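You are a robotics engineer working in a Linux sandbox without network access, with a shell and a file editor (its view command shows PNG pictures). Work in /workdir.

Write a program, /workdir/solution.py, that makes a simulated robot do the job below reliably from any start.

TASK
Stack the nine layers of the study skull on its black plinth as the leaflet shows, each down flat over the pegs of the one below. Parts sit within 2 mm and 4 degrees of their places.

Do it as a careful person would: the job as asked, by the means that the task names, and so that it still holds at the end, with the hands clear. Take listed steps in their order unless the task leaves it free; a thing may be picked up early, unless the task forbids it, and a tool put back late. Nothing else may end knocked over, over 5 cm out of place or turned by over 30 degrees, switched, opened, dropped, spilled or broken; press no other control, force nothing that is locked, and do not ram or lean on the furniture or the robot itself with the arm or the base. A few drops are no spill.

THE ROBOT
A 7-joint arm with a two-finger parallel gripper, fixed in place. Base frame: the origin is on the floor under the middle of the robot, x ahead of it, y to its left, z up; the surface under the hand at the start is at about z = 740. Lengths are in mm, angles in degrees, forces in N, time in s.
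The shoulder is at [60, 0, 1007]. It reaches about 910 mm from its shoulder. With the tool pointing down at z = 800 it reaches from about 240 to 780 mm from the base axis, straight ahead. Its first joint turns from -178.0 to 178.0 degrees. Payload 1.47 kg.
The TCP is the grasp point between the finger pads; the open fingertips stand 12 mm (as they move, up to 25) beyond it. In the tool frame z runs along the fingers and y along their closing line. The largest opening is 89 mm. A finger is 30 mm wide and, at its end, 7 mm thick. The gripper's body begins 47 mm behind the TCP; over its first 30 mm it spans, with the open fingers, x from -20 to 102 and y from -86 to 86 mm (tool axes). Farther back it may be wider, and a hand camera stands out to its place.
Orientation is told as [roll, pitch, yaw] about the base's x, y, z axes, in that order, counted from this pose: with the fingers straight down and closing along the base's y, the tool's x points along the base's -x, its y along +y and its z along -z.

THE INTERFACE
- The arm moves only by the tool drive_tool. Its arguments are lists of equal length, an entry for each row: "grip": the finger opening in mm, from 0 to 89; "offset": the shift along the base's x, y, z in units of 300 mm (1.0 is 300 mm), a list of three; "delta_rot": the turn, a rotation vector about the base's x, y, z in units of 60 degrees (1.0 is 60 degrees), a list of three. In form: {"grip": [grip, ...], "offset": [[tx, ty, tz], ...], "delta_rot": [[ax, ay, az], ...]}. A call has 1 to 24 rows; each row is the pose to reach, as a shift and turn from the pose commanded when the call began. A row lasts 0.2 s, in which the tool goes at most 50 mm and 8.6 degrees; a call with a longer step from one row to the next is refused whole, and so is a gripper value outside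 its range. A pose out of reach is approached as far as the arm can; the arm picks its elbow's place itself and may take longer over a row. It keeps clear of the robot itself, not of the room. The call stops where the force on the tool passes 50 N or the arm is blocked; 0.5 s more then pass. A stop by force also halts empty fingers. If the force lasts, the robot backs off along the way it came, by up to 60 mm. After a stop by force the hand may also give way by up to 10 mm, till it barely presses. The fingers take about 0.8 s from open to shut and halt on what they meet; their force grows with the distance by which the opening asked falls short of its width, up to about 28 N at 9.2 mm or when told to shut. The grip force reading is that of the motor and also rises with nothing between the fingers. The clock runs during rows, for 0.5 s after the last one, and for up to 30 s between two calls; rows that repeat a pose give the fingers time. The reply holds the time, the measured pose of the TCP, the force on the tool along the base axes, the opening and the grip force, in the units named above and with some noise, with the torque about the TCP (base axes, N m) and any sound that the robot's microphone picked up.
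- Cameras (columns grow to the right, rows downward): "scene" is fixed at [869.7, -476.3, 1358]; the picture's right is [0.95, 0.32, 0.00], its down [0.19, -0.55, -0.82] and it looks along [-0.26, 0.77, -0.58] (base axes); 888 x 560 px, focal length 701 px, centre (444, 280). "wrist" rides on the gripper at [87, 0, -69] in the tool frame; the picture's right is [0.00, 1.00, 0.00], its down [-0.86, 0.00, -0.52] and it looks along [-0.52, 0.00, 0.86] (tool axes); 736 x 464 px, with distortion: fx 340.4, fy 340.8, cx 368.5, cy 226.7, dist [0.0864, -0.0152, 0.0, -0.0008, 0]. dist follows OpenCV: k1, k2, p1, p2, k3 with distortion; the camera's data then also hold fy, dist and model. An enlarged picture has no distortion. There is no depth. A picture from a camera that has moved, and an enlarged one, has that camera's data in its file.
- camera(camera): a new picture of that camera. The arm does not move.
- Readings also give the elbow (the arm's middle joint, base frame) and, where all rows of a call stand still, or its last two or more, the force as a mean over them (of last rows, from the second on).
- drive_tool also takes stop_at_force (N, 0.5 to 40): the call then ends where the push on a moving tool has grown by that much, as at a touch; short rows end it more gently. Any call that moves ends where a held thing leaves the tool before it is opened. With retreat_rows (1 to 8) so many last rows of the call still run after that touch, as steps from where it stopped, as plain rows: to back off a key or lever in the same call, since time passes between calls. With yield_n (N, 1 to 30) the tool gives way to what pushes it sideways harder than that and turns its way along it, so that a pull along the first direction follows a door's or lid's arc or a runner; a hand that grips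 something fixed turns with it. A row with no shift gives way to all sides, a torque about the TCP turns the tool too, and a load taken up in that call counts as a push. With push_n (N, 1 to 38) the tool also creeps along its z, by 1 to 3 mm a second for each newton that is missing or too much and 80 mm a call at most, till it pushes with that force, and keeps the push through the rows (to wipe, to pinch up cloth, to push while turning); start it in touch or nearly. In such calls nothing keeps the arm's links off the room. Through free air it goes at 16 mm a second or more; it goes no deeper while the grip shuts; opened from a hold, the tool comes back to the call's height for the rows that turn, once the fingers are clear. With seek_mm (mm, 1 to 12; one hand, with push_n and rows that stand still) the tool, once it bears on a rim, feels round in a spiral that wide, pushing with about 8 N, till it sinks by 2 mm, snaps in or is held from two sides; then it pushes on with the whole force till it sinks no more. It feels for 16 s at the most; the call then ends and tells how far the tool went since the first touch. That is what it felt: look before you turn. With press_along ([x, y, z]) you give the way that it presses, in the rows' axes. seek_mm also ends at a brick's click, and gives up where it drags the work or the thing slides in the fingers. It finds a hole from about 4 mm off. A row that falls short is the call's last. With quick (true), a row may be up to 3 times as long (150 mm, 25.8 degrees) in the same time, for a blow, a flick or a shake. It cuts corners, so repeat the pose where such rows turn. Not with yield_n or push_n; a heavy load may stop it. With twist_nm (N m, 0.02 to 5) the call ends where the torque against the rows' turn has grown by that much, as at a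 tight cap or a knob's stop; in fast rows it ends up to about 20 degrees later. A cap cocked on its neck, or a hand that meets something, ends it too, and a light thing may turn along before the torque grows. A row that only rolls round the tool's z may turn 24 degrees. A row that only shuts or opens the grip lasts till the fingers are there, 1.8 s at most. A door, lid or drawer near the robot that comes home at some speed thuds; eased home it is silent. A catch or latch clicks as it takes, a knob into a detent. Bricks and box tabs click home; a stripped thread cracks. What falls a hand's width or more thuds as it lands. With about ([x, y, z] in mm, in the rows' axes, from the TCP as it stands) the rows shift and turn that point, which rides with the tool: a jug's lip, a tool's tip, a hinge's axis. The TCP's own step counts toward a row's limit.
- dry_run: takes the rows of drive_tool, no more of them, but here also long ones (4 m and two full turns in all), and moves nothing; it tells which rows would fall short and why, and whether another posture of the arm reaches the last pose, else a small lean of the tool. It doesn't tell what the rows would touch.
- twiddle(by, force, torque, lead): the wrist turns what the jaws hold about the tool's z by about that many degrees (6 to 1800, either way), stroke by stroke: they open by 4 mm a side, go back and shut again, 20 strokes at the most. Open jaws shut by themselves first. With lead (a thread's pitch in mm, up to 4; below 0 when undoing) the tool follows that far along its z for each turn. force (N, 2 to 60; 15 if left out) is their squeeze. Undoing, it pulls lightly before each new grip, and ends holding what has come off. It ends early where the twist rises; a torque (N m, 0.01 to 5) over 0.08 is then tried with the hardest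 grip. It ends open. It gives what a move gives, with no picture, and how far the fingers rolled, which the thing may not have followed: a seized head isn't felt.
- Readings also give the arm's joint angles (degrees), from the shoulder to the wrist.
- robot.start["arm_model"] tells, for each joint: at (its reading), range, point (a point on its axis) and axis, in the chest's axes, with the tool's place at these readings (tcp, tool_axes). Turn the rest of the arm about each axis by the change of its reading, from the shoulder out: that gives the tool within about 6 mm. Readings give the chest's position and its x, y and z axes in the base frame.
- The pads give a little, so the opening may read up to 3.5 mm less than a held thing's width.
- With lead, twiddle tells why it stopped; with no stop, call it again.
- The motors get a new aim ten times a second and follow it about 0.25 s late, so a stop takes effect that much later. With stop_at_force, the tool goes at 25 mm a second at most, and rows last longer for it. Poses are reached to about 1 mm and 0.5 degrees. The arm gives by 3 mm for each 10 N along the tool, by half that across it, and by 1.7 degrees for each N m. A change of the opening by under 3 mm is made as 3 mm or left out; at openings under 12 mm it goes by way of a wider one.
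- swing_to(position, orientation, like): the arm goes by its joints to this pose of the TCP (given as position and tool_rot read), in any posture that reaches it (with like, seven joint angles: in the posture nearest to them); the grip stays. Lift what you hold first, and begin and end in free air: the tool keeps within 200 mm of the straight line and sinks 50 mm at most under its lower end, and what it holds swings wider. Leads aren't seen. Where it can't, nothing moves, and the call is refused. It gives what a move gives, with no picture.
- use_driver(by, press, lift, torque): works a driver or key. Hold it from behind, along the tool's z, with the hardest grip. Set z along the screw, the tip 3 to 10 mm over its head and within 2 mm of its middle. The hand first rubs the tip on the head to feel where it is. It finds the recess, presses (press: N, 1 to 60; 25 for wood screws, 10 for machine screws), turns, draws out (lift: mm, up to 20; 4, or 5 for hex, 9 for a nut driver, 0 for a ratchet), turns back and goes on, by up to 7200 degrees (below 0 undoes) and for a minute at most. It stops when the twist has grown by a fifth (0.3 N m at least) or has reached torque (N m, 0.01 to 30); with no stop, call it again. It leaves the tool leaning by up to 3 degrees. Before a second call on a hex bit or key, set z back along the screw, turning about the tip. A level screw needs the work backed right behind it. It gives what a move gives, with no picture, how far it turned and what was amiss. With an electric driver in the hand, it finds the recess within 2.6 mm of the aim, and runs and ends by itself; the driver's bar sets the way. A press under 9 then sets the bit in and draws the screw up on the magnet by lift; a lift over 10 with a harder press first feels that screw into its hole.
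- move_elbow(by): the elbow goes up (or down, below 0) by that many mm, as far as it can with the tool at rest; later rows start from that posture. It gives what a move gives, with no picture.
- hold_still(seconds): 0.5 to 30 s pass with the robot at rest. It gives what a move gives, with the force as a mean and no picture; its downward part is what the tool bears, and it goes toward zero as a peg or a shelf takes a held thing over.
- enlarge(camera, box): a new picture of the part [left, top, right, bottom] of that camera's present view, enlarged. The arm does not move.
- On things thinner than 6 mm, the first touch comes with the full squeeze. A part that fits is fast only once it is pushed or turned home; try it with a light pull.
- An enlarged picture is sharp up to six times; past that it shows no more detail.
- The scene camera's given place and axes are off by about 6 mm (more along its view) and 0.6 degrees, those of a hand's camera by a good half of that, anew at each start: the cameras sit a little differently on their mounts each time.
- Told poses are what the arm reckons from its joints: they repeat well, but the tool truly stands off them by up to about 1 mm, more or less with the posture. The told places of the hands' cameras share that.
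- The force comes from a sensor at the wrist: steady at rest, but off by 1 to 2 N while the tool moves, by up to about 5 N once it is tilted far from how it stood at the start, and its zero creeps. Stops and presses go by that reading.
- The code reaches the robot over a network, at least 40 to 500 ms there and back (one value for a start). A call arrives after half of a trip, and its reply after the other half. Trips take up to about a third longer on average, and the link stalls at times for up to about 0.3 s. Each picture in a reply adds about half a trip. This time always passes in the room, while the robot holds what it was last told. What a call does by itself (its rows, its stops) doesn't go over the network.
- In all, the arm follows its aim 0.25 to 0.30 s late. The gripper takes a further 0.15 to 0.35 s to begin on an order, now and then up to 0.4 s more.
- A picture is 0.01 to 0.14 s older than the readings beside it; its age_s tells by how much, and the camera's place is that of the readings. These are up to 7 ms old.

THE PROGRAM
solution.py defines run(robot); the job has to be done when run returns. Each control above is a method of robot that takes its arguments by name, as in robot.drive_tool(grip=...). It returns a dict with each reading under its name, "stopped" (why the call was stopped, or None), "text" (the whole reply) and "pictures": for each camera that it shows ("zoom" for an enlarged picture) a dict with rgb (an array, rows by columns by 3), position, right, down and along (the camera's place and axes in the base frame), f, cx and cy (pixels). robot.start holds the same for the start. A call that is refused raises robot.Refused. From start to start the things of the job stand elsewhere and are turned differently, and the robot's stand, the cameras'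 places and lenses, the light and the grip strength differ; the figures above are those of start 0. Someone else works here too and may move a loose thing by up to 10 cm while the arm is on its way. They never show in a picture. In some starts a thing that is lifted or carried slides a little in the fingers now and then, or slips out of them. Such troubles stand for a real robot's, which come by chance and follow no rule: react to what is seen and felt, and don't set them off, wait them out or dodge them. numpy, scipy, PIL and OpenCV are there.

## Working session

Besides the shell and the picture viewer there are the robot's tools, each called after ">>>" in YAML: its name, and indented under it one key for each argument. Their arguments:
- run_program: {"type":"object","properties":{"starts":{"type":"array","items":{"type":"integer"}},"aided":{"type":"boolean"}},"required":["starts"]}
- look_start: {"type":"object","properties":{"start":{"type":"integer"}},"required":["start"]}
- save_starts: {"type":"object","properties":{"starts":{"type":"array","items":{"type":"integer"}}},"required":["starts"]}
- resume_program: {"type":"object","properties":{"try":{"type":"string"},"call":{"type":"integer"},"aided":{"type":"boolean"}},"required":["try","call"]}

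Start 0 reads:
clock: 0.0
position: [489.1, 214.6, 980.2]
tool_rot: [0.0, 0.0, 0.0]
force: [0.0, 0.0, 0.0]
wrist_torque: [0.0, 0.0, 0.0]
gripper_width: 88.8
finger_force: 0.1
joint angles: [16.9, 1.5, 9.8, 113.1, -0.3, 65.5, -153.2]
elbow: [114.0, 25.9, 1298.9]
chest position: [0.1, 0.1, 1007.0]
chest axes: [[1.0, 0.0, 0.0], [0.0, 1.0, 0.0], [0.0, 0.0, 1.0]]
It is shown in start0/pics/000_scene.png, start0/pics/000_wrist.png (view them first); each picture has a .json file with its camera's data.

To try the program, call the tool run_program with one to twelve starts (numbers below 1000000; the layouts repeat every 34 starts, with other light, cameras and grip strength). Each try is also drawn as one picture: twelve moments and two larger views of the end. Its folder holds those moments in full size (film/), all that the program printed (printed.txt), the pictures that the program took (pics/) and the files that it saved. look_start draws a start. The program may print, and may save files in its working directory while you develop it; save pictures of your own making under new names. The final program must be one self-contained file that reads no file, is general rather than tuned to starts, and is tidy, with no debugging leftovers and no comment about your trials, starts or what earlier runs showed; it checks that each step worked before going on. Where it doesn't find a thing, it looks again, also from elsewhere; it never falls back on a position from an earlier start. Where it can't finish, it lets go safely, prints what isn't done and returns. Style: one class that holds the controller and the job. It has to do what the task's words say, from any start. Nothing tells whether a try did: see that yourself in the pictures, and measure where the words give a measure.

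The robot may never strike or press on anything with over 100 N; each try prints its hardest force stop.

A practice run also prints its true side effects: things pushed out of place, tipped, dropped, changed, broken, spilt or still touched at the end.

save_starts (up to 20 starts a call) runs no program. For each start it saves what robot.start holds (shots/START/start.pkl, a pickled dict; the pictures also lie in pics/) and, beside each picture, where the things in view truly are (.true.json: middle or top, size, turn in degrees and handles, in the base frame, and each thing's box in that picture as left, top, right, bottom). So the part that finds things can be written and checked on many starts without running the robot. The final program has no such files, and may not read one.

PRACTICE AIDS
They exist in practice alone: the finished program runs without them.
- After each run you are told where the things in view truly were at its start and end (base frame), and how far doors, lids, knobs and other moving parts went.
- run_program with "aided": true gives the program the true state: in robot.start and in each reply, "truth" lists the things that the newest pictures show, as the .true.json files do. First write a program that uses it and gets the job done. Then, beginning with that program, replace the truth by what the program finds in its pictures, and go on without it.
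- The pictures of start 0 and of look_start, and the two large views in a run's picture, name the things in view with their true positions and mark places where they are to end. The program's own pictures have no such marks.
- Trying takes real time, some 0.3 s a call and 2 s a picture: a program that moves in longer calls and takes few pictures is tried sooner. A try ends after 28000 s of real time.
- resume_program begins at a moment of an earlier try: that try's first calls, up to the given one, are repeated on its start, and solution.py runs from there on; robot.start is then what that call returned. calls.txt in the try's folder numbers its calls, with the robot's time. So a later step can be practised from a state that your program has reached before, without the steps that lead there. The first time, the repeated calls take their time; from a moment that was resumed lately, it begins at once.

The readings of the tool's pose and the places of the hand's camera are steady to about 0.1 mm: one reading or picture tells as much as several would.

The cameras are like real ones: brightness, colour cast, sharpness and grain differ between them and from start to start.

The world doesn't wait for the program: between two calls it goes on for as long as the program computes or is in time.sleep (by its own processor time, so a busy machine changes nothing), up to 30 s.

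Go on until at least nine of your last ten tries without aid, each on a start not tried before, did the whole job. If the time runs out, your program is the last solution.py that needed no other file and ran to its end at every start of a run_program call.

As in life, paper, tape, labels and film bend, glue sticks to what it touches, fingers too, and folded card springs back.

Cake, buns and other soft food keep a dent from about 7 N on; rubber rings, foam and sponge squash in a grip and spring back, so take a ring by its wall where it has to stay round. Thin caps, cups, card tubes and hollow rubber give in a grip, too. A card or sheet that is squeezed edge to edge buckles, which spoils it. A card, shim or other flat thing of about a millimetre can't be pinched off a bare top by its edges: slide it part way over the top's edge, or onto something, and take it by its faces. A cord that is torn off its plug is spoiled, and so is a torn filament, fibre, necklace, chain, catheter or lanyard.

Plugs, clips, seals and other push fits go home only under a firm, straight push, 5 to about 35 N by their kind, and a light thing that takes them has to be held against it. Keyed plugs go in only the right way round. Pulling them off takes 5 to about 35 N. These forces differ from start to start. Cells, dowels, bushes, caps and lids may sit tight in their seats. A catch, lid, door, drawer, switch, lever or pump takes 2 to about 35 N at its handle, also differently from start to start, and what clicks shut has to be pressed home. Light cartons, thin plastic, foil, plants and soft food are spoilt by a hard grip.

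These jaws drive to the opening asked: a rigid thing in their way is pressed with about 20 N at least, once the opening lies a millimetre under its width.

```bash
cd /workdir; ls -laR . | head -50; cat start0/pics/*.json; nproc; python3 -V; pip list 2>/dev/null
```

```text
.:
total 16
drwxr-xr-x  4 agent agent 4096 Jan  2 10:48 .
drwxr-xr-x 22 root  root  4096 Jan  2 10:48 ..
drwxr-xr-x  2 agent agent 4096 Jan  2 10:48 pics
drwxr-xr-x  3 agent agent 4096 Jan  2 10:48 start0

./pics:
total 8
drwxr-xr-x 2 agent agent 4096 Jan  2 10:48 .
drwxr-xr-x 4 agent agent 4096 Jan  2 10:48 ..

./start0:
total 12
drwxr-xr-x 3 agent agent 4096 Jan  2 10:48 .
drwxr-xr-x 4 agent agent 4096 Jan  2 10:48 ..
drwxr-xr-x 2 agent agent 4096 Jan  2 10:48 pics

./start0/pics:
total 1100
drwxr-xr-x 2 agent agent   4096 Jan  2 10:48 .
drwxr-xr-x 3 agent agent   4096 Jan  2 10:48 ..
-rw-r--r-- 1 agent agent    195 Jan  1  1970 000_scene.json
-rw-r--r-- 1 agent agent 684684 Jan  1  1970 000_scene.png
-rw-r--r-- 1 agent agent    268 Jan  1  1970 000_wrist.json
-rw-r--r-- 1 agent agent 419431 Jan  1  1970 000_wrist.png
{"position": [869.7, -476.3, 1358.0], "right": [0.9464, 0.3231, 0.0], "down": [0.1869, -0.5474, -0.8157], "along": [-0.2636, 0.772, -0.5784], "f": 701.1, "cx": 444.0, "cy": 280.0, "age_s": 0.082}{"position": [403.3, 214.3, 1049.5], "right": [-0.001, 1.0, -0.0004], "down": [0.8561, 0.001, 0.5167], "along": [0.5167, 0.0002, -0.8561], "f": 340.4, "cx": 368.5, "cy": 226.7, "fy": 340.8, "dist": [0.0864, -0.0152, 0.0, -0.0008, 0], "model": "radial", "age_s": 0.023}2
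Python 3.13.15
```

View /workdir/start0/pics/000_scene.png

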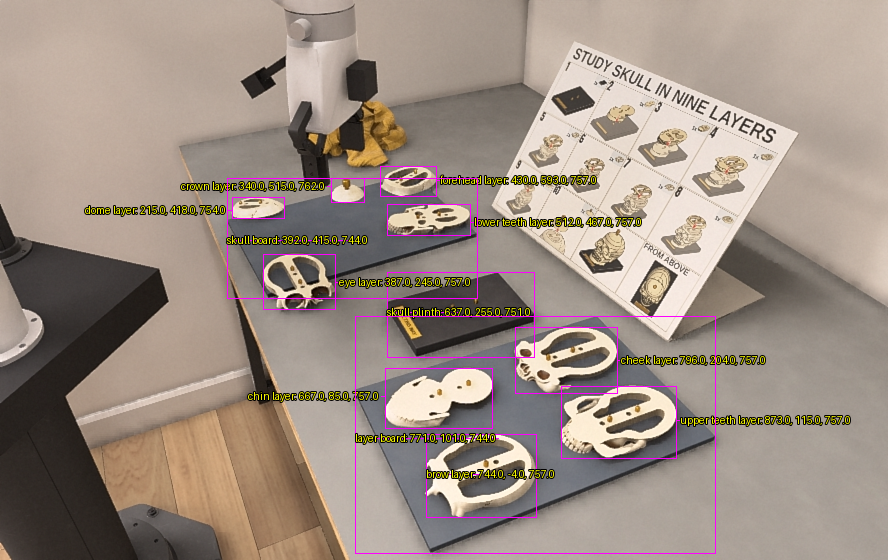

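View /workdir/start0/pics/000_wrist.png

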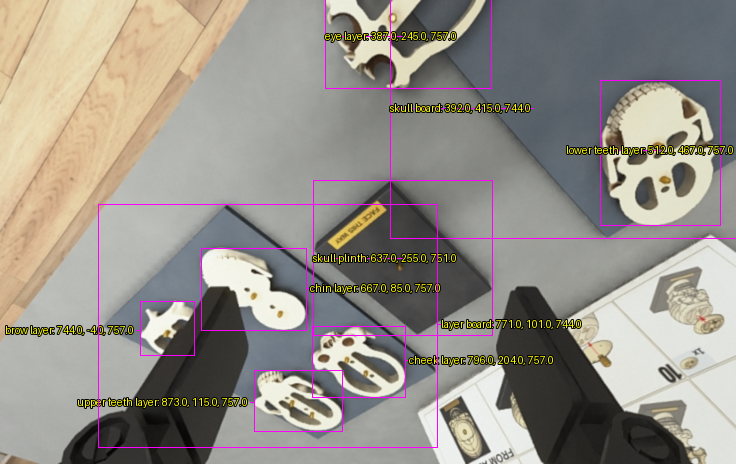

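>>> save_starts:
  starts: [0,1,2,3,4,5,6,7,8,9,10,11,12,13,14,15,16,17,18,19]

```text
shots/0: start.pkl, pics/000_scene.true.json, pics/000_wrist.true.json
shots/1: start.pkl, pics/000_scene.true.json, pics/000_wrist.true.json
shots/2: start.pkl, pics/000_scene.true.json, pics/000_wrist.true.json
shots/3: start.pkl, pics/000_scene.true.json, pics/000_wrist.true.json
shots/4: start.pkl, pics/000_scene.true.json, pics/000_wrist.true.json
shots/5: start.pkl, pics/000_scene.true.json, pics/000_wrist.true.json
shots/6: start.pkl, pics/000_scene.true.json, pics/000_wrist.true.json
shots/7: start.pkl, pics/000_scene.true.json, pics/000_wrist.true.json
shots/8: start.pkl, pics/000_scene.true.json, pics/000_wrist.true.json
shots/9: start.pkl, pics/000_scene.true.json, pics/000_wrist.true.json
shots/10: start.pkl, pics/000_scene.true.json, pics/000_wrist.true.json
shots/11: start.pkl, pics/000_scene.true.json, pics/000_wrist.true.json
shots/12: start.pkl, pics/000_scene.true.json, pics/000_wrist.true.json
shots/13: start.pkl, pics/000_scene.true.json, pics/000_wrist.true.json
shots/14: start.pkl, pics/000_scene.true.json, pics/000_wrist.true.json
shots/15: start.pkl, pics/000_scene.true.json, pics/000_wrist.true.json
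shots/16: start.pkl, pics/000_scene.true.json, pics/000_wrist.true.json
shots/17: start.pkl, pics/000_scene.true.json, pics/000_wrist.true.json
shots/18: start.pkl, pics/000_scene.true.json, pics/000_wrist.true.json
shots/19: start.pkl, pics/000_scene.true.json, pics/000_wrist.true.json
```

>>> look_start:
  start: 1

```text
clock: 0.0
position: [455.1, -83.7, 1008.5]
tool_rot: [0.4, 0.0, -0.1]
force: [0.0, 0.0, 0.0]
wrist_torque: [0.0, 0.0, 0.0]
gripper_width: 88.8
finger_force: 0.1
joint angles: [-97.6, -47.3, 63.5, 121.4, 41.5, 86.0, 132.5]
elbow: [132.9, 191.1, 1222.8]
chest position: [-0.0, 0.2, 1007.1]
chest axes: [[1.0, 0.0, 0.0], [0.0, 1.0, 0.0], [0.0, 0.0, 1.0]]
pictures: runs/002_start1/pics/000_scene.png, runs/002_start1/pics/000_wrist.png
```

```bash
cd /workdir; cat shots/0/pics/000_scene.true.json; echo; ls -R shots/0 runs; python3 -c "
import pickle
d=pickle.load(open('shots/0/start.pkl','rb'))
for k,v in d.items():
    if k=='pictures':
        for c,p in v.items(): print(c,{a:(b if a!='rgb' else b.shape) for a,b in p.items()})
    else: print(k,v)
import cv2,scipy,numpy;print(cv2.__version__,scipy.__version__,numpy.__version__)
"; python3 -c "import matplotlib"; python3 -c "import torch"; python3 -c "import skimage"; free -g
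```

```text
{"time_s": 0.0, "things": [{"name": "skull plinth", "centre": [637.0, 255.0, 751.0], "size": [110.0, 176.0, 23.0], "yaw": -47.0, "tilt": 0, "foot_top_z": [740.0, 763.0], "box": [387, 272, 534, 357]}, {"name": "chin layer", "centre": [667.0, 85.0, 757.0], "size": [74.0, 134.0, 18.0], "yaw": -47.0, "tilt": 0, "foot_top_z": [748.0, 766.0], "box": [385, 368, 492, 428]}, {"name": "lower teeth layer", "centre": [512.0, 467.0, 757.0], "size": [81.0, 140.0, 18.0], "yaw": -58.0, "tilt": 0, "foot_top_z": [748.0, 766.0], "box": [387, 204, 470, 235]}, {"name": "upper teeth layer", "centre": [873.0, 115.0, 757.0], "size": [91.0, 142.0, 18.0], "yaw": -47.0, "tilt": 0, "foot_top_z": [748.0, 766.0], "box": [561, 386, 676, 458]}, {"name": "cheek layer", "centre": [796.0, 204.0, 757.0], "size": [91.0, 135.0, 18.0], "yaw": -47.0, "tilt": 0, "foot_top_z": [748.0, 766.0], "box": [515, 327, 617, 393]}, {"name": "eye layer", "centre": [387.0, 245.0, 757.0], "size": [89.0, 129.0, 18.0], "yaw": 46.0, "tilt": 0, "foot_top_z": [748.0, 766.0], "box": [263, 254, 335, 309]}, {"name": "brow layer", "centre": [744.0, -4.0, 757.0], "size": [89.0, 125.0, 18.0], "yaw": -47.0, "tilt": 0, "foot_top_z": [748.0, 766.0], "box": [426, 434, 536, 517]}, {"name": "forehead layer", "centre": [430.0, 593.0, 757.0], "size": [85.0, 106.0, 18.0], "yaw": -23.0, "tilt": 0, "foot_top_z": [748.0, 766.0], "box": [380, 166, 436, 196]}, {"name": "dome layer", "centre": [215.0, 418.0, 754.0], "size": [75.0, 90.0, 16.0], "yaw": -77.0, "tilt": 9, "foot_top_z": [738.0, 771.0], "box": [232, 197, 284, 218]}, {"name": "crown layer", "centre": [340.0, 515.0, 762.0], "size": [52.0, 58.0, 29.0], "yaw": 30.0, "tilt": 0, "foot_top_z": [748.0, 777.0], "box": [331, 178, 364, 202]}, {"name": "skull board", "centre": [392.0, 415.0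, 744.0], "size": [238.0, 350.0, 8.0], "yaw": -43.0, "tilt": 0, "foot_top_z": [740.0, 748.0], "box": [227, 178, 477, 298]}, {"name": "layer board", "centre": [771.0, 101.0, 744.0], "size": [238.0, 350.0, 8.0], "yaw": -47.0, "tilt": 0, "foot_top_z": [740.0, 748.0], "box": [355, 316, 715, 553]}]}
runs:
002_start1

runs/002_start1:
pics

runs/002_start1/pics:
000_scene.json
000_scene.png
000_wrist.json
000_wrist.png

shots/0:
pics
start.pkl

shots/0/pics:
000_scene.json
000_scene.png
000_scene.true.json
000_wrist.json
000_wrist.png
000_wrist.true.json
stopped None
text clock: 0.0
position: [489.1, 214.6, 980.2]
tool_rot: [0.0, 0.0, 0.0]
force: [0.0, 0.0, 0.0]
wrist_torque: [0.0, 0.0, 0.0]
gripper_width: 88.8
finger_force: 0.1
joint angles: [16.9, 1.5, 9.8, 113.1, -0.3, 65.5, -153.2]
elbow: [114.0, 25.9, 1298.9]
chest position: [0.1, 0.1, 1007.0]
chest axes: [[1.0, 0.0, 0.0], [0.0, 1.0, 0.0], [0.0, 0.0, 1.0]]
clock 0.0
position [489.1, 214.6, 980.2]
tool_rot [0.0, 0.0, 0.0]
force [0.0, 0.0, 0.0]
wrist_torque [0.0, 0.0, 0.0]
gripper_width 88.8
finger_force 0.1
joint angles [16.9, 1.5, 9.8, 113.1, -0.3, 65.5, -153.2]
elbow [114.0, 25.9, 1298.9]
chest position [0.1, 0.1, 1007.0]
chest axes [[1.0, 0.0, 0.0], [0.0, 1.0, 0.0], [0.0, 0.0, 1.0]]
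scene {'position': array([ 869.7, -476.3, 1358. ]), 'right': array([0.9464, 0.3231, 0.    ]), 'down': array([ 0.1869, -0.5474, -0.8157]), 'along': array([-0.2636,  0.772 , -0.5784]), 'f': 701.1, 'cx': 444.0, 'cy': 280.0, 'age_s': 0.082, 'rgb': (560, 888, 3)}
wrist {'position': array([ 403.3,  214.3, 1049.5]), 'right': array([-1.e-03,  1.e+00, -4.e-04]), 'down': array([0.8561, 0.001 , 0.5167]), 'along': array([ 5.167e-01,  2.000e-04, -8.561e-01]), 'f': 340.4, 'cx': 368.5, 'cy': 226.7, 'fy': 340.8, 'dist': array([ 0.0864, -0.0152,  0.    , -0.0008,  0.    ]), 'model': 'radial', 'age_s': 0.023, 'rgb': (464, 736, 3)}
arm_model {'at': [16.94, 1.48, 9.75, 113.06, -0.28, 65.48, -153.19], 'range': [[-175.0, 175.0], [-116.0, 118.0], [-175.0, 175.0], [-3.0, 181.0], [-175.0, 175.0], [-95.0, 178.0], [-175.0, 175.0]], 'point': [[60.0, 0.0, 0.0], [60.0, 0.0, 0.0], [67.2, 2.2, 292.9], [114.1, 25.8, 291.6], [421.1, 180.5, 219.9], [421.1, 180.5, 219.9], [489.0, 214.7, 122.9]], 'axis': [[0.0, 0.0, 1.0], [-0.2914, 0.9566, 0.0], [0.0247, 0.0075, 0.9997], [-0.4492, 0.8934, 0.0044], [0.8121, 0.4103, -0.415], [-0.451, 0.8925, 0.0], [0.0, 0.0, -1.0]], 'slides': [False, False, False, False, False, False, False], 'tcp': [489.0, 214.7, -26.9], 'tool_axes': [[-1.0, 0.0, 0.0], [0.0, 1.0, 0.0], [0.0, 0.0, -1.0]]}
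4.12.0 1.16.1 2.3.5
               total        used        free      shared  buff/cache   available
Mem:               3           0           3           0           0           3
Swap:              0           0           0Traceback (most recent call last):
  File "<string>", line 1, in <module>
    import matplotlib
ModuleNotFoundError: No module named 'matplotlib'
Traceback (most recent call last):
  File "<string>", line 1, in <module>
    import torch
ModuleNotFoundError: No module named 'torch'
Traceback (most recent call last):
  File "<string>", line 1, in <module>
    import skimage
ModuleNotFoundError: No module named 'skimage'
```

View /workdir/runs/002_start1/pics/000_scene.png

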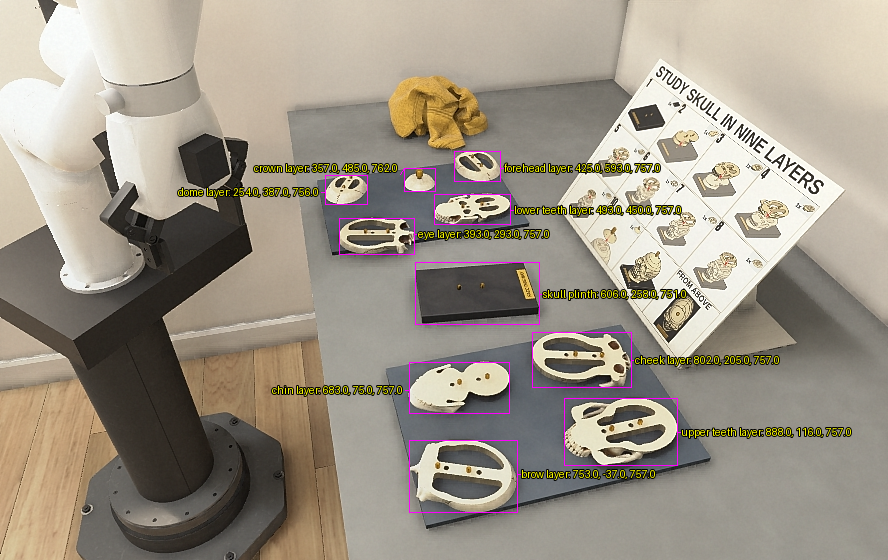

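>>> save_starts:
  starts: [20,21,22,23,24,25,26,27,28,29,30,31,32,33]

```text
shots/20: start.pkl, pics/000_scene.true.json, pics/000_wrist.true.json
shots/21: start.pkl, pics/000_scene.true.json, pics/000_wrist.true.json
shots/22: start.pkl, pics/000_scene.true.json, pics/000_wrist.true.json
shots/23: start.pkl, pics/000_scene.true.json, pics/000_wrist.true.json
shots/24: start.pkl, pics/000_scene.true.json, pics/000_wrist.true.json
shots/25: start.pkl, pics/000_scene.true.json, pics/000_wrist.true.json
shots/26: start.pkl, pics/000_scene.true.json, pics/000_wrist.true.json
shots/27: start.pkl, pics/000_scene.true.json, pics/000_wrist.true.json
shots/28: start.pkl, pics/000_scene.true.json, pics/000_wrist.true.json
shots/29: start.pkl, pics/000_scene.true.json, pics/000_wrist.true.json
shots/30: start.pkl, pics/000_scene.true.json, pics/000_wrist.true.json
shots/31: start.pkl, pics/000_scene.true.json, pics/000_wrist.true.json
shots/32: start.pkl, pics/000_scene.true.json, pics/000_wrist.true.json
shots/33: start.pkl, pics/000_scene.true.json, pics/000_wrist.true.json
```

```bash
cd /workdir; cat > summ.py <<'E'
import json,pickle,numpy as np,cv2
for s in range(34):
    d=pickle.load(open(f'shots/{s}/start.pkl','rb'))
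    t=json.load(open(f'shots/{s}/pics/000_scene.true.json'))['things']
    print(s,d['position'],d['tool_rot'],d['joint angles'],d['chest position'],d['pictures']['scene']['position'],round(d['pictures']['scene']['f']),round(d['pictures']['wrist']['f']))
    print('   ','; '.join(f"{x['name'].split()[0]} {x['centre'][0]:.0f},{x['centre'][1]:.0f},{x['foot_top_z'][0]:.0f} y{x['yaw']:.0f}"+(f" t{x['tilt']}" if x['tilt'] else '') for x in t))
for k in range(3):
    ims=[pickle.load(open(f'shots/{s}/start.pkl','rb'))['pictures']['scene']['rgb'] for s in range(k*12,min(34,k*12+12))]
    ims=[cv2.resize(i,(666,420),interpolation=cv2.INTER_AREA) for i in ims]
    while len(ims)<12: ims.append(ims[0]*0)
    cv2.imwrite(f'm{k}.png',np.vstack([np.hstack(ims[r*3:r*3+3]) for r in range(4)])[...,::-1])
E
python3 summ.py
```

```text
0 [489.1, 214.6, 980.2] [0.0, 0.0, 0.0] [16.9, 1.5, 9.8, 113.1, -0.3, 65.5, -153.2] [0.1, 0.1, 1007.0] [ 869.7 -476.3 1358. ] 701 340
    skull 637,255,740 y-47; chin 667,85,748 y-47; lower 512,467,748 y-58; upper 873,115,748 y-47; cheek 796,204,748 y-47; eye 387,245,748 y46; brow 744,-4,748 y-47; forehead 430,593,748 y-23; dome 215,418,738 y-77 t9; crown 340,515,748 y30; skull 392,415,740 y-43; layer 771,101,740 y-47
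1 [455.1, -83.7, 1008.5] [0.4, 0.0, -0.1] [-97.6, -47.3, 63.5, 121.4, 41.5, 86.0, 132.5] [-0.0, 0.2, 1007.1] [ 957.6 -424.4 1409.5] 652 340
    skull 606,258,740 y128; chin 683,75,748 y-44; lower 493,450,748 y-44; upper 888,116,748 y-44; cheek 802,205,748 y118; eye 393,293,748 y122; brow 753,-37,748 y-68; forehead 425,593,748 y-123; dome 254,387,748 y-164; crown 357,485,748 y32
2 [221.5, 313.8, 997.9] [0.0, 0.0, 0.0] [64.0, -23.9, -1.1, 135.0, -0.5, 68.8, -116.8] [0.0, -0.1, 1007.1] [ 457.  -374.9 1612.6] 703 340
    skull 585,320,740 y-78; chin 603,93,748 y-45; lower 477,465,748 y-45; upper 835,117,748 y93; cheek 728,217,748 y-45; eye 339,318,748 y-124; brow 684,7,748 y-45; forehead 456,649,738 y-70 t6; dome 195,442,738 y162 t10; crown 277,571,740 y-83; skull 375,445,740 y-45
3 [441.1, -301.6, 1015.7] [0.0, -0.1, 0.1] [-34.9, 1.5, -3.5, 107.1, 0.2, 71.2, 141.4] [-0.2, 0.1, 1007.1] [  62.8  318.5 1539.2] 673 340
    skull 539,-184,740 y-10; chin 394,-365,748 y-89; lower 566,-9,748 y-92; upper 569,-479,748 y-89; cheek 570,-361,748 y-89; eye 373,-18,748 y29; brow 436,-503,748 y-4; forehead 655,107,748 y-68; dome 439,135,748 y-1; crown 529,102,748 y-128; layer 484,-422,740 y-89; skull 839,-211,740 y-81; skull 483,53,740 y-92
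4 [278.4, 228.3, 1007.4] [0.0, 0.0, 0.0] [45.3, -31.8, 0.8, 139.4, 0.5, 72.5, -134.2] [0.0, 0.0, 1006.9] [ 730.2 -337.5 1646.7] 595 340
    skull 519,188,740 y-86; chin 603,22,748 y-45; lower 468,398,748 y-45; upper 808,60,748 y-45; cheek 728,146,748 y-45; eye 322,312,748 y72; brow 701,-55,748 y119; forehead 413,532,748 y-105; dome 193,399,739 y64 t8; crown 262,474,740 y-49 t10; skull 365,380,740 y-45
5 [472.2, 248.9, 1081.0] [-0.1, 0.1, 0.0] [28.5, 0.7, 2.6, 97.4, 0.0, 82.0, -148.8] [0.0, -0.1, 1006.8] [ 618.9 -817.5 1679.2] 769 340
    skull 632,298,740 y105; chin 638,57,748 y-45; lower 507,433,748 y-48; upper 893,111,748 y-91; cheek 763,182,748 y-45; eye 381,301,748 y142; brow 779,-16,748 y97; forehead 481,592,748 y-1; dome 310,541,739 y-119 t6; crown 338,413,748 y60; skull 404,420,740 y-48
6 [439.3, 275.1, 995.8] [-0.1, 0.1, 0.2] [35.2, -1.0, 0.7, 113.3, 0.0, 67.9, -144.2] [-0.1, 0.0, 1006.9] [  17.5 -523.7 1608.5] 661 340Traceback (most recent call last):
  File "/workdir/summ.py", line 6, in <module>
    print('   ','; '.join(f"{x['name'].split()[0]} {x['centre'][0]:.0f},{x['centre'][1]:.0f},{x['foot_top_z'][0]:.0f} y{x['yaw']:.0f}"+(f" t{x['tilt']}" if x['tilt'] else '') for x in t))
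                ~~~~~~~~~^^^^^^^^^^^^^^^^^^^^^^^^^^^^^^^^^^^^^^^^^^^^^^^^^^^^^^^^^^^^^^^^^^^^^^^^^^^^^^^^^^^^^^^^^^^^^^^^^^^^^^^^^^^^^^^^^^^^^^^^^^^^^^^^^^^^^^^^^^^^^^^^^^^^^^^^^^^^^^^^^
  File "/workdir/summ.py", line 6, in <genexpr>
    print('   ','; '.join(f"{x['name'].split()[0]} {x['centre'][0]:.0f},{x['centre'][1]:.0f},{x['foot_top_z'][0]:.0f} y{x['yaw']:.0f}"+(f" t{x['tilt']}" if x['tilt'] else '') for x in t))
                                                                                              ~^^^^^^^^^^^^^^
KeyError: 'foot_top_z'
```

```bash
cd /workdir; sed -i "s/x\['foot_top_z'\]\[0\]/x.get('foot_top_z',[0])[0]/; s/x\['yaw'\]/x.get('yaw',999)/; s/if x\['tilt'\]/if x.get('tilt')/" summ.py; sed -i "s/x\['name'\].split()\[0\]/x['name'].replace(' layer','').replace('skull ','').replace(' teeth','')/" summ.py; python3 summ.py | tail -n +5; cat shots/6/pics/000_scene.true.json
```

```text
2 [221.5, 313.8, 997.9] [0.0, 0.0, 0.0] [64.0, -23.9, -1.1, 135.0, -0.5, 68.8, -116.8] [0.0, -0.1, 1007.1] [ 457.  -374.9 1612.6] 703 340
    plinth 585,320,740 y-78; chin 603,93,748 y-45; lower 477,465,748 y-45; upper 835,117,748 y93; cheek 728,217,748 y-45; eye 339,318,748 y-124; brow 684,7,748 y-45; forehead 456,649,738 y-70 t6; dome 195,442,738 y162 t10; crown 277,571,740 y-83; board 375,445,740 y-45
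3 [441.1, -301.6, 1015.7] [0.0, -0.1, 0.1] [-34.9, 1.5, -3.5, 107.1, 0.2, 71.2, 141.4] [-0.2, 0.1, 1007.1] [  62.8  318.5 1539.2] 673 340
    plinth 539,-184,740 y-10; chin 394,-365,748 y-89; lower 566,-9,748 y-92; upper 569,-479,748 y-89; cheek 570,-361,748 y-89; eye 373,-18,748 y29; brow 436,-503,748 y-4; forehead 655,107,748 y-68; dome 439,135,748 y-1; crown 529,102,748 y-128; layer board 484,-422,740 y-89; leaflet 839,-211,740 y-81; board 483,53,740 y-92
4 [278.4, 228.3, 1007.4] [0.0, 0.0, 0.0] [45.3, -31.8, 0.8, 139.4, 0.5, 72.5, -134.2] [0.0, 0.0, 1006.9] [ 730.2 -337.5 1646.7] 595 340
    plinth 519,188,740 y-86; chin 603,22,748 y-45; lower 468,398,748 y-45; upper 808,60,748 y-45; cheek 728,146,748 y-45; eye 322,312,748 y72; brow 701,-55,748 y119; forehead 413,532,748 y-105; dome 193,399,739 y64 t8; crown 262,474,740 y-49 t10; board 365,380,740 y-45
5 [472.2, 248.9, 1081.0] [-0.1, 0.1, 0.0] [28.5, 0.7, 2.6, 97.4, 0.0, 82.0, -148.8] [0.0, -0.1, 1006.8] [ 618.9 -817.5 1679.2] 769 340
    plinth 632,298,740 y105; chin 638,57,748 y-45; lower 507,433,748 y-48; upper 893,111,748 y-91; cheek 763,182,748 y-45; eye 381,301,748 y142; brow 779,-16,748 y97; forehead 481,592,748 y-1; dome 310,541,739 y-119 t6; crown 338,413,748 y60; board 404,420,740 y-48
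6 [439.3, 275.1, 995.8] [-0.1, 0.1, 0.2] [35.2, -1.0, 0.7, 113.3, 0.0, 67.9, -144.2] [-0.1, 0.0, 1006.9] [  17.5 -523.7 1608.5] 661 340
    plinth 469,-123,740 y-93; chin 392,-261,748 y-90; lower 585,82,748 y149; upper 592,-402,748 y2; cheek 568,-261,748 y-90; eye 393,67,748 y-65; brow 388,-379,748 y-90; forehead 593,265,748 y108; dome 352,213,748 y-88; crown 356,307,740 y130; board 475,157,740 y-88; yellow t-shirt 582,484,0 y999
7 [479.8, -230.2, 1089.2] [0.0, -0.1, -0.1] [-26.9, 0.2, -1.8, 96.7, 0.0, 83.1, 151.3] [0.1, -0.0, 1006.9] [  72.  -906.2 1447. ] 769 340
    plinth 500,-203,740 y-103; chin 387,-369,748 y-89; lower 587,-32,748 y-144; upper 593,-512,748 y145; cheek 563,-367,748 y-89; eye 362,-26,748 y151; brow 384,-487,748 y-89; forehead 581,186,739 y-78 t8; dome 333,107,748 y-90; crown 362,210,740 y-130; layer board 476,-427,740 y-89; leaflet 790,-163,740 y-87; board 455,48,740 y-90
8 [299.8, -282.2, 991.0] [0.0, 0.0, -0.1] [-49.2, -20.1, -0.4, 133.1, -0.1, 67.0, 130.6] [-0.1, 0.2, 1006.9] [  51.4  430.3 1590.2] 618 340
    plinth 512,-102,740 y-74; chin 365,-265,748 y-91; lower 513,81,748 y100; upper 535,-387,748 y-91; cheek 541,-269,748 y-91; eye 311,88,748 y24; brow 339,-380,748 y77; forehead 629,230,739 y-20 t6; dome 303,236,748 y-93; crown 400,266,748 y74; layer board 452,-326,740 y-91
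9 [361.0, -369.5, 1055.9] [0.0, 0.0, 0.2] [-49.8, -0.6, -1.1, 103.0, 0.0, 77.6, 129.0] [-0.2, -0.0, 1007.0] [ -39.8  373.8 1461.7] 713 340
    plinth 480,-231,740 y169; chin 392,-411,748 y-90; lower 610,-69,748 y-80; upper 548,-561,748 y-160; cheek 568,-411,748 y-90; eye 392,-59,748 y-90; brow 383,-548,748 y129; forehead 613,118,747 y134 t1; dome 358,59,748 y-90; crown 489,151,740 y-68; layer board 480,-470,740 y-90
10 [426.0, -181.0, 1009.8] [0.0, -0.1, 0.0] [-38.0, -13.4, 10.7, 123.7, 2.6, 69.4, 151.4] [0.1, -0.1, 1006.9] [ 118.5  377.4 1673.6] 582 340
    plinth 576,-91,740 y117; chin 396,-264,748 y-93; lower 625,78,748 y-89; upper 565,-408,748 y60; cheek 572,-273,748 y-93; eye 387,84,748 y68; brow 392,-405,748 y-83; forehead 594,246,748 y103; dome 351,288,739 y-8 t7; crown 475,257,748 y-93; layer board 481,-328,740 y-93; board 480,150,740 y-90; leaflet 828,-106,740 y-84
11 [187.6, -338.2, 1012.8] [-0.1, -0.1, 0.0] [-68.9, -22.5, -0.4, 131.6, -0.1, 70.9, 110.8] [0.0, -0.0, 1006.8] [ -25.3  311.9 1633.3] 666 340
    plinth 446,-168,740 y-89; chin 365,-377,748 y-88; lower 581,5,748 y89; upper 542,-511,748 y-49; cheek 541,-373,748 y-88; eye 369,-19,748 y43; brow 334,-492,748 y85; forehead 550,193,738 y-115 t7; dome 308,109,748 y-90; crown 359,210,740 y-135; layer board 454,-434,740 y-88
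12 [457.0, -74.6, 1035.0] [0.1, 0.0, 0.1] [-96.9, -47.1, 61.4, 117.7, 40.1, 89.7, 134.0] [0.0, 0.0, 1007.1] [ 225.  -876.4 1568.9] 729 340
    plinth 361,-228,740 y-86; chin 379,-405,748 y-92; lower 558,-84,748 y-31; upper 584,-544,748 y179; cheek 555,-411,748 y-92; eye 418,-24,748 y-5; brow 371,-523,748 y-92; forehead 606,130,738 y-93 t6; dome 308,59,748 y-90; crown 415,164,740 y-71; board 430,0,740 y-90; leaflet 767,-315,740 y-93
13 [449.9, -0.7, 1078.2] [-0.1, 0.0, 0.0] [80.0, -42.0, -55.4, 113.9, -33.5, 92.7, -148.9] [0.1, -0.1, 1007.0] [ -69.2  278.8 1637.4] 563 340
    plinth 511,245,740 y155; chin 619,109,748 y-50; lower 466,474,748 y-45; upper 826,130,748 y-50; cheek 753,223,748 y-50; eye 331,329,748 y-10; brow 697,-3,748 y8; forehead 415,628,748 y-82; dome 191,442,748 y-86; crown 254,541,738 y-18 t11; layer board 724,121,740 y-50
14 [244.8, -442.8, 1011.3] [0.0, 0.0, 0.1] [-65.8, 0.5, -1.6, 109.0, 0.0, 70.5, 112.5] [-0.0, -0.1, 1007.0] [   7.1  335.3 1609.6] 703 340
    plinth 505,-185,740 y-90; chin 392,-361,748 y-90; lower 627,-26,748 y-145; upper 564,-479,748 y-90; cheek 604,-346,748 y8; eye 428,-31,748 y-89; brow 383,-484,748 y17; forehead 714,217,740 y179; dome 432,186,739 y-74 t7; crown 379,80,748 y31; layer board 480,-420,740 y-90
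15 [446.4, 215.2, 1016.6] [-0.2, 0.0, 0.1] [37.6, -6.7, -8.0, 116.1, -1.1, 70.7, -150.1] [0.0, -0.1, 1007.1] [ 607.5 -397.5 1539.8] 682 340
    plinth 483,352,740 y133; chin 590,139,748 y-43; lower 437,516,748 y-42; upper 837,178,748 y155; cheek 710,268,748 y-43; eye 156,522,740 y-40 t6; brow 673,56,748 y-43; forehead 383,628,748 y142; dome 342,409,748 y-131; crown 258,481,748 y143; layer board 693,163,740 y-43; board 336,491,740 y-42
16 [351.1, 344.2, 1024.8] [0.1, 0.0, 0.0] [49.3, -5.3, 0.4, 113.3, 0.1, 72.0, -130.3] [-0.0, -0.1, 1007.0] [ 630.7 -509.2 1474.8] 655 340
    plinth 583,328,740 y-137; chin 576,62,748 y-49; lower 475,459,748 y118; upper 783,85,748 y-49; cheek 709,177,748 y-49; eye 356,210,739 y-61 t6; brow 658,-56,748 y-20; forehead 361,577,748 y159; dome 238,491,738 y-177 t9; crown 394,352,748 y-27; board 339,410,740 y-45; leaflet 711,537,740 y-37
17 [391.3, 14.6, 1070.9] [0.0, 0.0, 0.0] [56.1, -39.4, -37.6, 125.5, -22.8, 87.8, -153.6] [-0.2, 0.0, 1007.1] [-196.2  418.9 1600.6] 617 340
    plinth 436,242,740 y56; chin 541,94,748 y-44; lower 389,497,748 y-39; upper 771,152,748 y-55; cheek 663,221,748 y-44; eye 279,362,748 y-39; brow 627,-31,748 y126; forehead 340,643,748 y-32; dome 166,409,748 y-39; crown 181,551,738 y119 t12; layer board 644,116,740 y-44
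18 [385.8, 142.0, 1088.5] [0.0, 0.0, 0.0] [71.9, -31.1, -35.6, 119.3, -17.6, 87.0, -138.7] [-0.1, 0.2, 1006.9] [-273.1  624.  1609.4] 534 340
    plinth 401,495,740 y-47; chin 471,298,748 y-47; lower 301,641,748 y-45; upper 710,334,748 y-131; cheek 600,419,748 y-47; eye 199,521,748 y81; brow 583,229,748 y41; forehead 237,744,748 y-45; dome 8,647,739 y-25 t7; crown 88,743,740 y-142; layer board 576,315,740 y-47
19 [298.6, 282.0, 979.8] [-0.1, 0.1, -0.1] [49.2, -19.7, 0.5, 134.6, 0.2, 65.2, -130.3] [0.1, 0.2, 1007.1] [ 960.  -476.8 1387.1] 699 340
    plinth 626,287,740 y-65; chin 638,57,748 y-45; lower 524,448,748 y-30; upper 877,82,748 y163; cheek 763,182,748 y-45; eye 393,276,748 y131; brow 744,-33,748 y-150; forehead 505,592,740 y-46 t6; dome 268,377,748 y98; crown 329,499,748 y-69; board 397,410,740 y-47
20 [398.9, 354.9, 1035.3] [0.0, 0.0, 0.0] [45.8, 2.2, 0.5, 103.0, 0.0, 74.7, -133.7] [-0.2, 0.1, 1007.0] [ 616.9 -446.3 1607.7] 710 340
    plinth 538,255,740 y-40; chin 580,50,748 y-46; lower 442,429,748 y-45; upper 849,124,748 y149; cheek 707,172,748 y-46; eye 333,315,748 y20; brow 659,-38,748 y-46; forehead 339,585,739 y-126 t8; dome 201,396,748 y-140; crown 243,507,738 y87 t11; board 339,410,740 y-45; leaflet 697,505,740 y-49
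21 [258.2, 261.1, 1053.5] [0.0, 0.0, 0.0] [52.3, -29.6, 0.4, 130.3, 0.2, 79.3, -127.4] [-0.1, -0.2, 1006.9] [ 797.2 -472.7 1408.1] 765 340
    plinth 593,344,740 y134; chin 611,91,748 y-42; lower 494,485,748 y-64; upper 867,163,748 y176; cheek 729,221,748 y-42; eye 365,338,748 y-49; brow 743,47,748 y48; forehead 424,610,748 y76; dome 262,404,748 y-49; crown 238,532,740 y-133; board 392,440,740 y-49
22 [246.4, -317.3, 1081.3] [0.0, 0.0, 0.0] [-57.8, -21.4, -1.4, 119.3, -0.5, 82.0, 121.0] [0.1, -0.1, 1007.2] [ -77.  -774.2 1403.6] 740 340
    plinth 533,-242,740 y69; chin 416,-431,748 y-86; lower 571,-42,748 y-89; upper 595,-537,748 y-86; cheek 591,-419,748 y-86; eye 397,-46,748 y-89; brow 420,-549,748 y-86; forehead 672,89,739 y102 t7; dome 350,86,748 y83; crown 489,164,740 y53
23 [461.4, -37.7, 1006.4] [0.0, 0.0, 0.0] [77.2, -44.1, -63.2, 122.3, -38.8, 83.2, -152.1] [0.0, 0.1, 1006.9] [  12.7 -980.9 1792.3] 769 340
    plinth 491,-131,740 y-96; chin 392,-306,748 y-93; lower 590,20,748 y-122; upper 590,-467,748 y129; cheek 640,-315,748 y-82; eye 374,37,748 y121; brow 400,-454,748 y78; forehead 633,171,748 y112; dome 358,159,748 y-90; crown 402,255,740 y-82; board 480,100,740 y-90; layer board 478,-369,740 y-93; leaflet 844,-137,740 y-85
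24 [215.3, 399.5, 1046.6] [0.0, 0.0, 0.0] [68.5, -9.8, 0.3, 114.4, 0.1, 75.4, -111.2] [0.1, -0.1, 1007.0] [ 611.7 -540.5 1435.4] 723 340
    plinth 618,262,740 y-52; chin 629,48,748 y46; lower 565,474,748 y-62; upper 865,85,748 y119; cheek 766,181,748 y-44; eye 438,301,748 y-52; brow 727,-31,748 y-44; forehead 439,606,738 y-105 t8; dome 230,442,738 y-87 t8; crown 376,467,748 y-49; board 420,427,740 y-49; yellow t-shirt 246,718,0 y999
25 [370.2, 52.4, 1077.7] [0.0, -0.1, -0.3] [69.4, -46.2, -38.6, 126.2, -26.9, 92.6, -140.5] [-0.0, -0.0, 1007.1] [  16.5  661.1 1617.2] 522 340
    plinth 547,351,740 y-39; chin 547,101,748 y-42; lower 420,485,748 y-46; upper 750,150,748 y-42; cheek 694,251,748 y-46; eye 305,349,748 y-179; brow 653,23,748 y-105; forehead 404,660,738 y-5 t7; dome 143,464,748 y157; crown 276,549,748 y-63; layer board 650,127,740 y-42
26 [462.4, -5.5, 986.0] [0.0, 0.2, 0.1] [85.5, 62.2, -115.6, 123.0, 53.0, 94.0, 134.8] [0.0, -0.2, 1007.1] [ 161.2 -932.7 1905.1] 769 340
    plinth 533,-147,740 y-93; chin 392,-311,748 y-90; lower 588,55,748 y-98; upper 640,-459,748 y174; cheek 615,-317,748 y-92; eye 409,26,748 y-98; brow 374,-450,748 y163; forehead 667,224,738 y-153 t8; dome 348,247,740 y80 t10; crown 523,210,748 y-165; board 512,126,740 y-98; leaflet 840,-146,740 y-83; layer board 480,-370,740 y-90
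27 [462.4, -7.6, 1026.1] [0.0, 0.1, 0.0] [83.7, 61.0, -119.3, 117.7, 50.5, 98.9, 135.1] [-0.1, -0.1, 1007.0] [ 777.2 -752.3 1705.2] 769 340
    plinth 520,146,740 y129; chin 643,60,748 y-49; lower 479,399,748 y-47; upper 850,84,748 y-49; cheek 776,175,748 y-49; eye 392,278,748 y46; brow 730,-54,748 y150; forehead 392,582,739 y33 t7; dome 246,344,748 y-47; layer board 748,73,740 y-49
28 [425.5, 60.7, 1084.4] [0.0, -0.1, 0.0] [83.9, -42.1, -50.5, 116.3, -31.3, 93.0, -139.9] [-0.0, 0.0, 1007.0] [  12.6  572.6 1653.9] 538 340
    plinth 520,237,740 y-57; chin 577,65,748 y-45; lower 489,443,748 y156; upper 783,103,748 y-45; cheek 702,189,748 y-45; eye 344,315,748 y-128; brow 658,-21,748 y-45; forehead 361,629,740 y97 t6; dome 148,414,739 y38 t7; crown 249,445,748 y139; layer board 681,85,740 y-45
29 [277.6, -249.5, 1020.0] [0.0, 0.1, 0.0] [-48.0, -28.8, -0.7, 135.1, -0.4, 73.7, 131.4] [0.1, 0.1, 1006.9] [  -67.8 -1456.8  1730.4] 769 340
    plinth 390,-95,740 y92; chin 319,-256,748 y96; lower 594,103,748 y16; upper 550,-389,748 y8; cheek 522,-255,748 y-89; eye 323,69,748 y121; brow 349,-408,748 y-110; forehead 527,266,748 y165; dome 306,217,748 y-90; crown 339,309,740 y-65; layer board 435,-315,740 y-89
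30 [216.4, 455.2, 1007.1] [0.1, 0.0, 0.1] [68.7, 0.8, 2.3, 109.4, -0.1, 69.7, -109.0] [-0.1, -0.0, 1006.9] [ 809.6 -552.3 1402.2] 738 340
    plinth 570,303,740 y144; chin 568,57,748 y-45; lower 451,421,748 y160; upper 852,134,748 y21; cheek 692,182,748 y-45; eye 244,330,748 y71; brow 647,-55,748 y43; forehead 416,629,738 y1 t6; dome 147,424,739 y-36 t9; crown 275,514,748 y80; board 337,424,740 y-45; yellow t-shirt 175,718,0 y999
31 [165.2, -341.8, 1064.8] [0.0, 0.0, 0.0] [-73.7, -23.7, 0.6, 123.9, 0.3, 79.7, 106.9] [0.1, -0.1, 1007.0] [ 174.8 -997.6 1396. ] 704 340
    plinth 487,-296,740 y90; chin 431,-489,748 y-86; lower 557,-132,748 y136; upper 611,-595,748 y-86; cheek 607,-477,748 y-86; eye 385,-131,748 y32; brow 435,-606,748 y-86; forehead 671,35,738 y-18 t7; dome 347,14,748 y106; crown 483,79,738 y110 t13
32 [458.6, -62.5, 980.4] [0.0, 0.0, 0.1] [-96.9, -52.6, 66.1, 124.6, 46.7, 85.4, 132.0] [0.0, -0.0, 1006.9] [  -4.7 -968.  1949.6] 769 340
    plinth 507,-283,740 y-12; chin 358,-463,748 y-89; lower 562,-83,748 y106; upper 597,-597,748 y-10; cheek 534,-459,748 y-89; eye 400,-71,748 y-81; brow 356,-580,748 y-89; forehead 547,105,740 y-88 t11; dome 299,80,748 y83; crown 430,111,738 y150 t10; board 429,-27,740 y-85; leaflet 781,-271,740 y-92; yellow t-shirt 532,284,0 y999
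33 [390.4, -14.0, 1075.0] [0.0, 0.0, 0.0] [73.6, -53.6, -46.0, 123.1, -35.8, 98.3, -143.9] [-0.1, 0.2, 1006.9] [-183.1  377.9 1622.5] 597 340
    plinth 574,352,740 y152; chin 532,93,748 y-45; lower 434,498,748 y5; upper 794,155,748 y66; cheek 657,217,748 y-45; eye 291,283,748 y151; brow 665,16,748 y155; forehead 338,665,738 y65 t6; dome 133,452,739 y54 t9; crown 244,493,748 y-176; layer board 636,113,740 y-45
{"time_s": 0.0, "things": [{"name": "skull plinth", "centre": [469.0, -123.0, 751.0], "size": [110.0, 176.0, 23.0], "yaw": -93.0, "tilt": 0, "foot_top_z": [740.0, 763.0], "box": [384, 256, 511, 365]}, {"name": "chin layer", "centre": [392.0, -261.0, 757.0], "size": [74.0, 134.0, 18.0], "yaw": -90.0, "tilt": 0, "foot_top_z": [748.0, 766.0], "box": [448, 353, 521, 427]}, {"name": "lower teeth layer", "centre": [585.0, 82.0, 757.0], "size": [81.0, 140.0, 18.0], "yaw": 149.0, "tilt": 0, "foot_top_z": [748.0, 766.0], "box": [382, 177, 430, 231]}, {"name": "upper teeth layer", "centre": [592.0, -402.0, 757.0], "size": [91.0, 142.0, 18.0], "yaw": 2.0, "tilt": 0, "foot_top_z": [748.0, 766.0], "box": [598, 321, 686, 391]}, {"name": "cheek layer", "centre": [568.0, -261.0, 757.0], "size": [91.0, 135.0, 18.0], "yaw": -90.0, "tilt": 0, "foot_top_z": [748.0, 766.0], "box": [514, 282, 592, 352]}, {"name": "eye layer", "centre": [393.0, 67.0, 757.0], "size": [89.0, 129.0, 18.0], "yaw": -65.0, "tilt": 0, "foot_top_z": [748.0, 766.0], "box": [297, 241, 362, 305]}, {"name": "brow layer", "centre": [388.0, -379.0, 757.0], "size": [89.0, 125.0, 18.0], "yaw": -90.0, "tilt": 0, "foot_top_z": [748.0, 766.0], "box": [507, 406, 587, 486]}, {"name": "forehead layer", "centre": [593.0, 265.0, 757.0], "size": [85.0, 106.0, 18.0], "yaw": 108.0, "tilt": 0, "foot_top_z": [748.0, 766.0], "box": [315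, 137, 364, 177]}, {"name": "dome layer", "centre": [352.0, 213.0, 756.0], "size": [75.0, 90.0, 16.0], "yaw": -88.0, "tilt": 0, "foot_top_z": [748.0, 764.0], "box": [231, 225, 282, 263]}, {"name": "crown layer", "centre": [356.0, 307.0, 754.0], "size": [52.0, 58.0, 29.0], "yaw": 130.0, "tilt": 0, "foot_top_z": [740.0, 769.0], "box": [210, 204, 243, 233]}, {"name": "skull board", "centre": [475.0, 157.0, 744.0], "size": [238.0, 350.0, 8.0], "yaw": -88.0, "tilt": 0, "foot_top_z": [740.0, 748.0], "box": [210, 147, 447, 321]}, {"name": "yellow t-shirt", "centre": [582.0, 484.0, 775.0], "corners": [[485.0, 486.0, 772.0], [598.0, 363.0, 745.0], [696.0, 454.0, 743.0], [530.0, 570.0, 800.0]], "top_z": 843.0, "own_corners": [[557.0, 544.0, 741.0], [604.0, 493.0, 741.0], [570.0, 381.0, 742.0], [542.0, 460.0, 741.0]], "lies_open": 0.17, "neck": [561.0, 469.0, 817.0], "box": [203, 65, 317, 144]}]}
```

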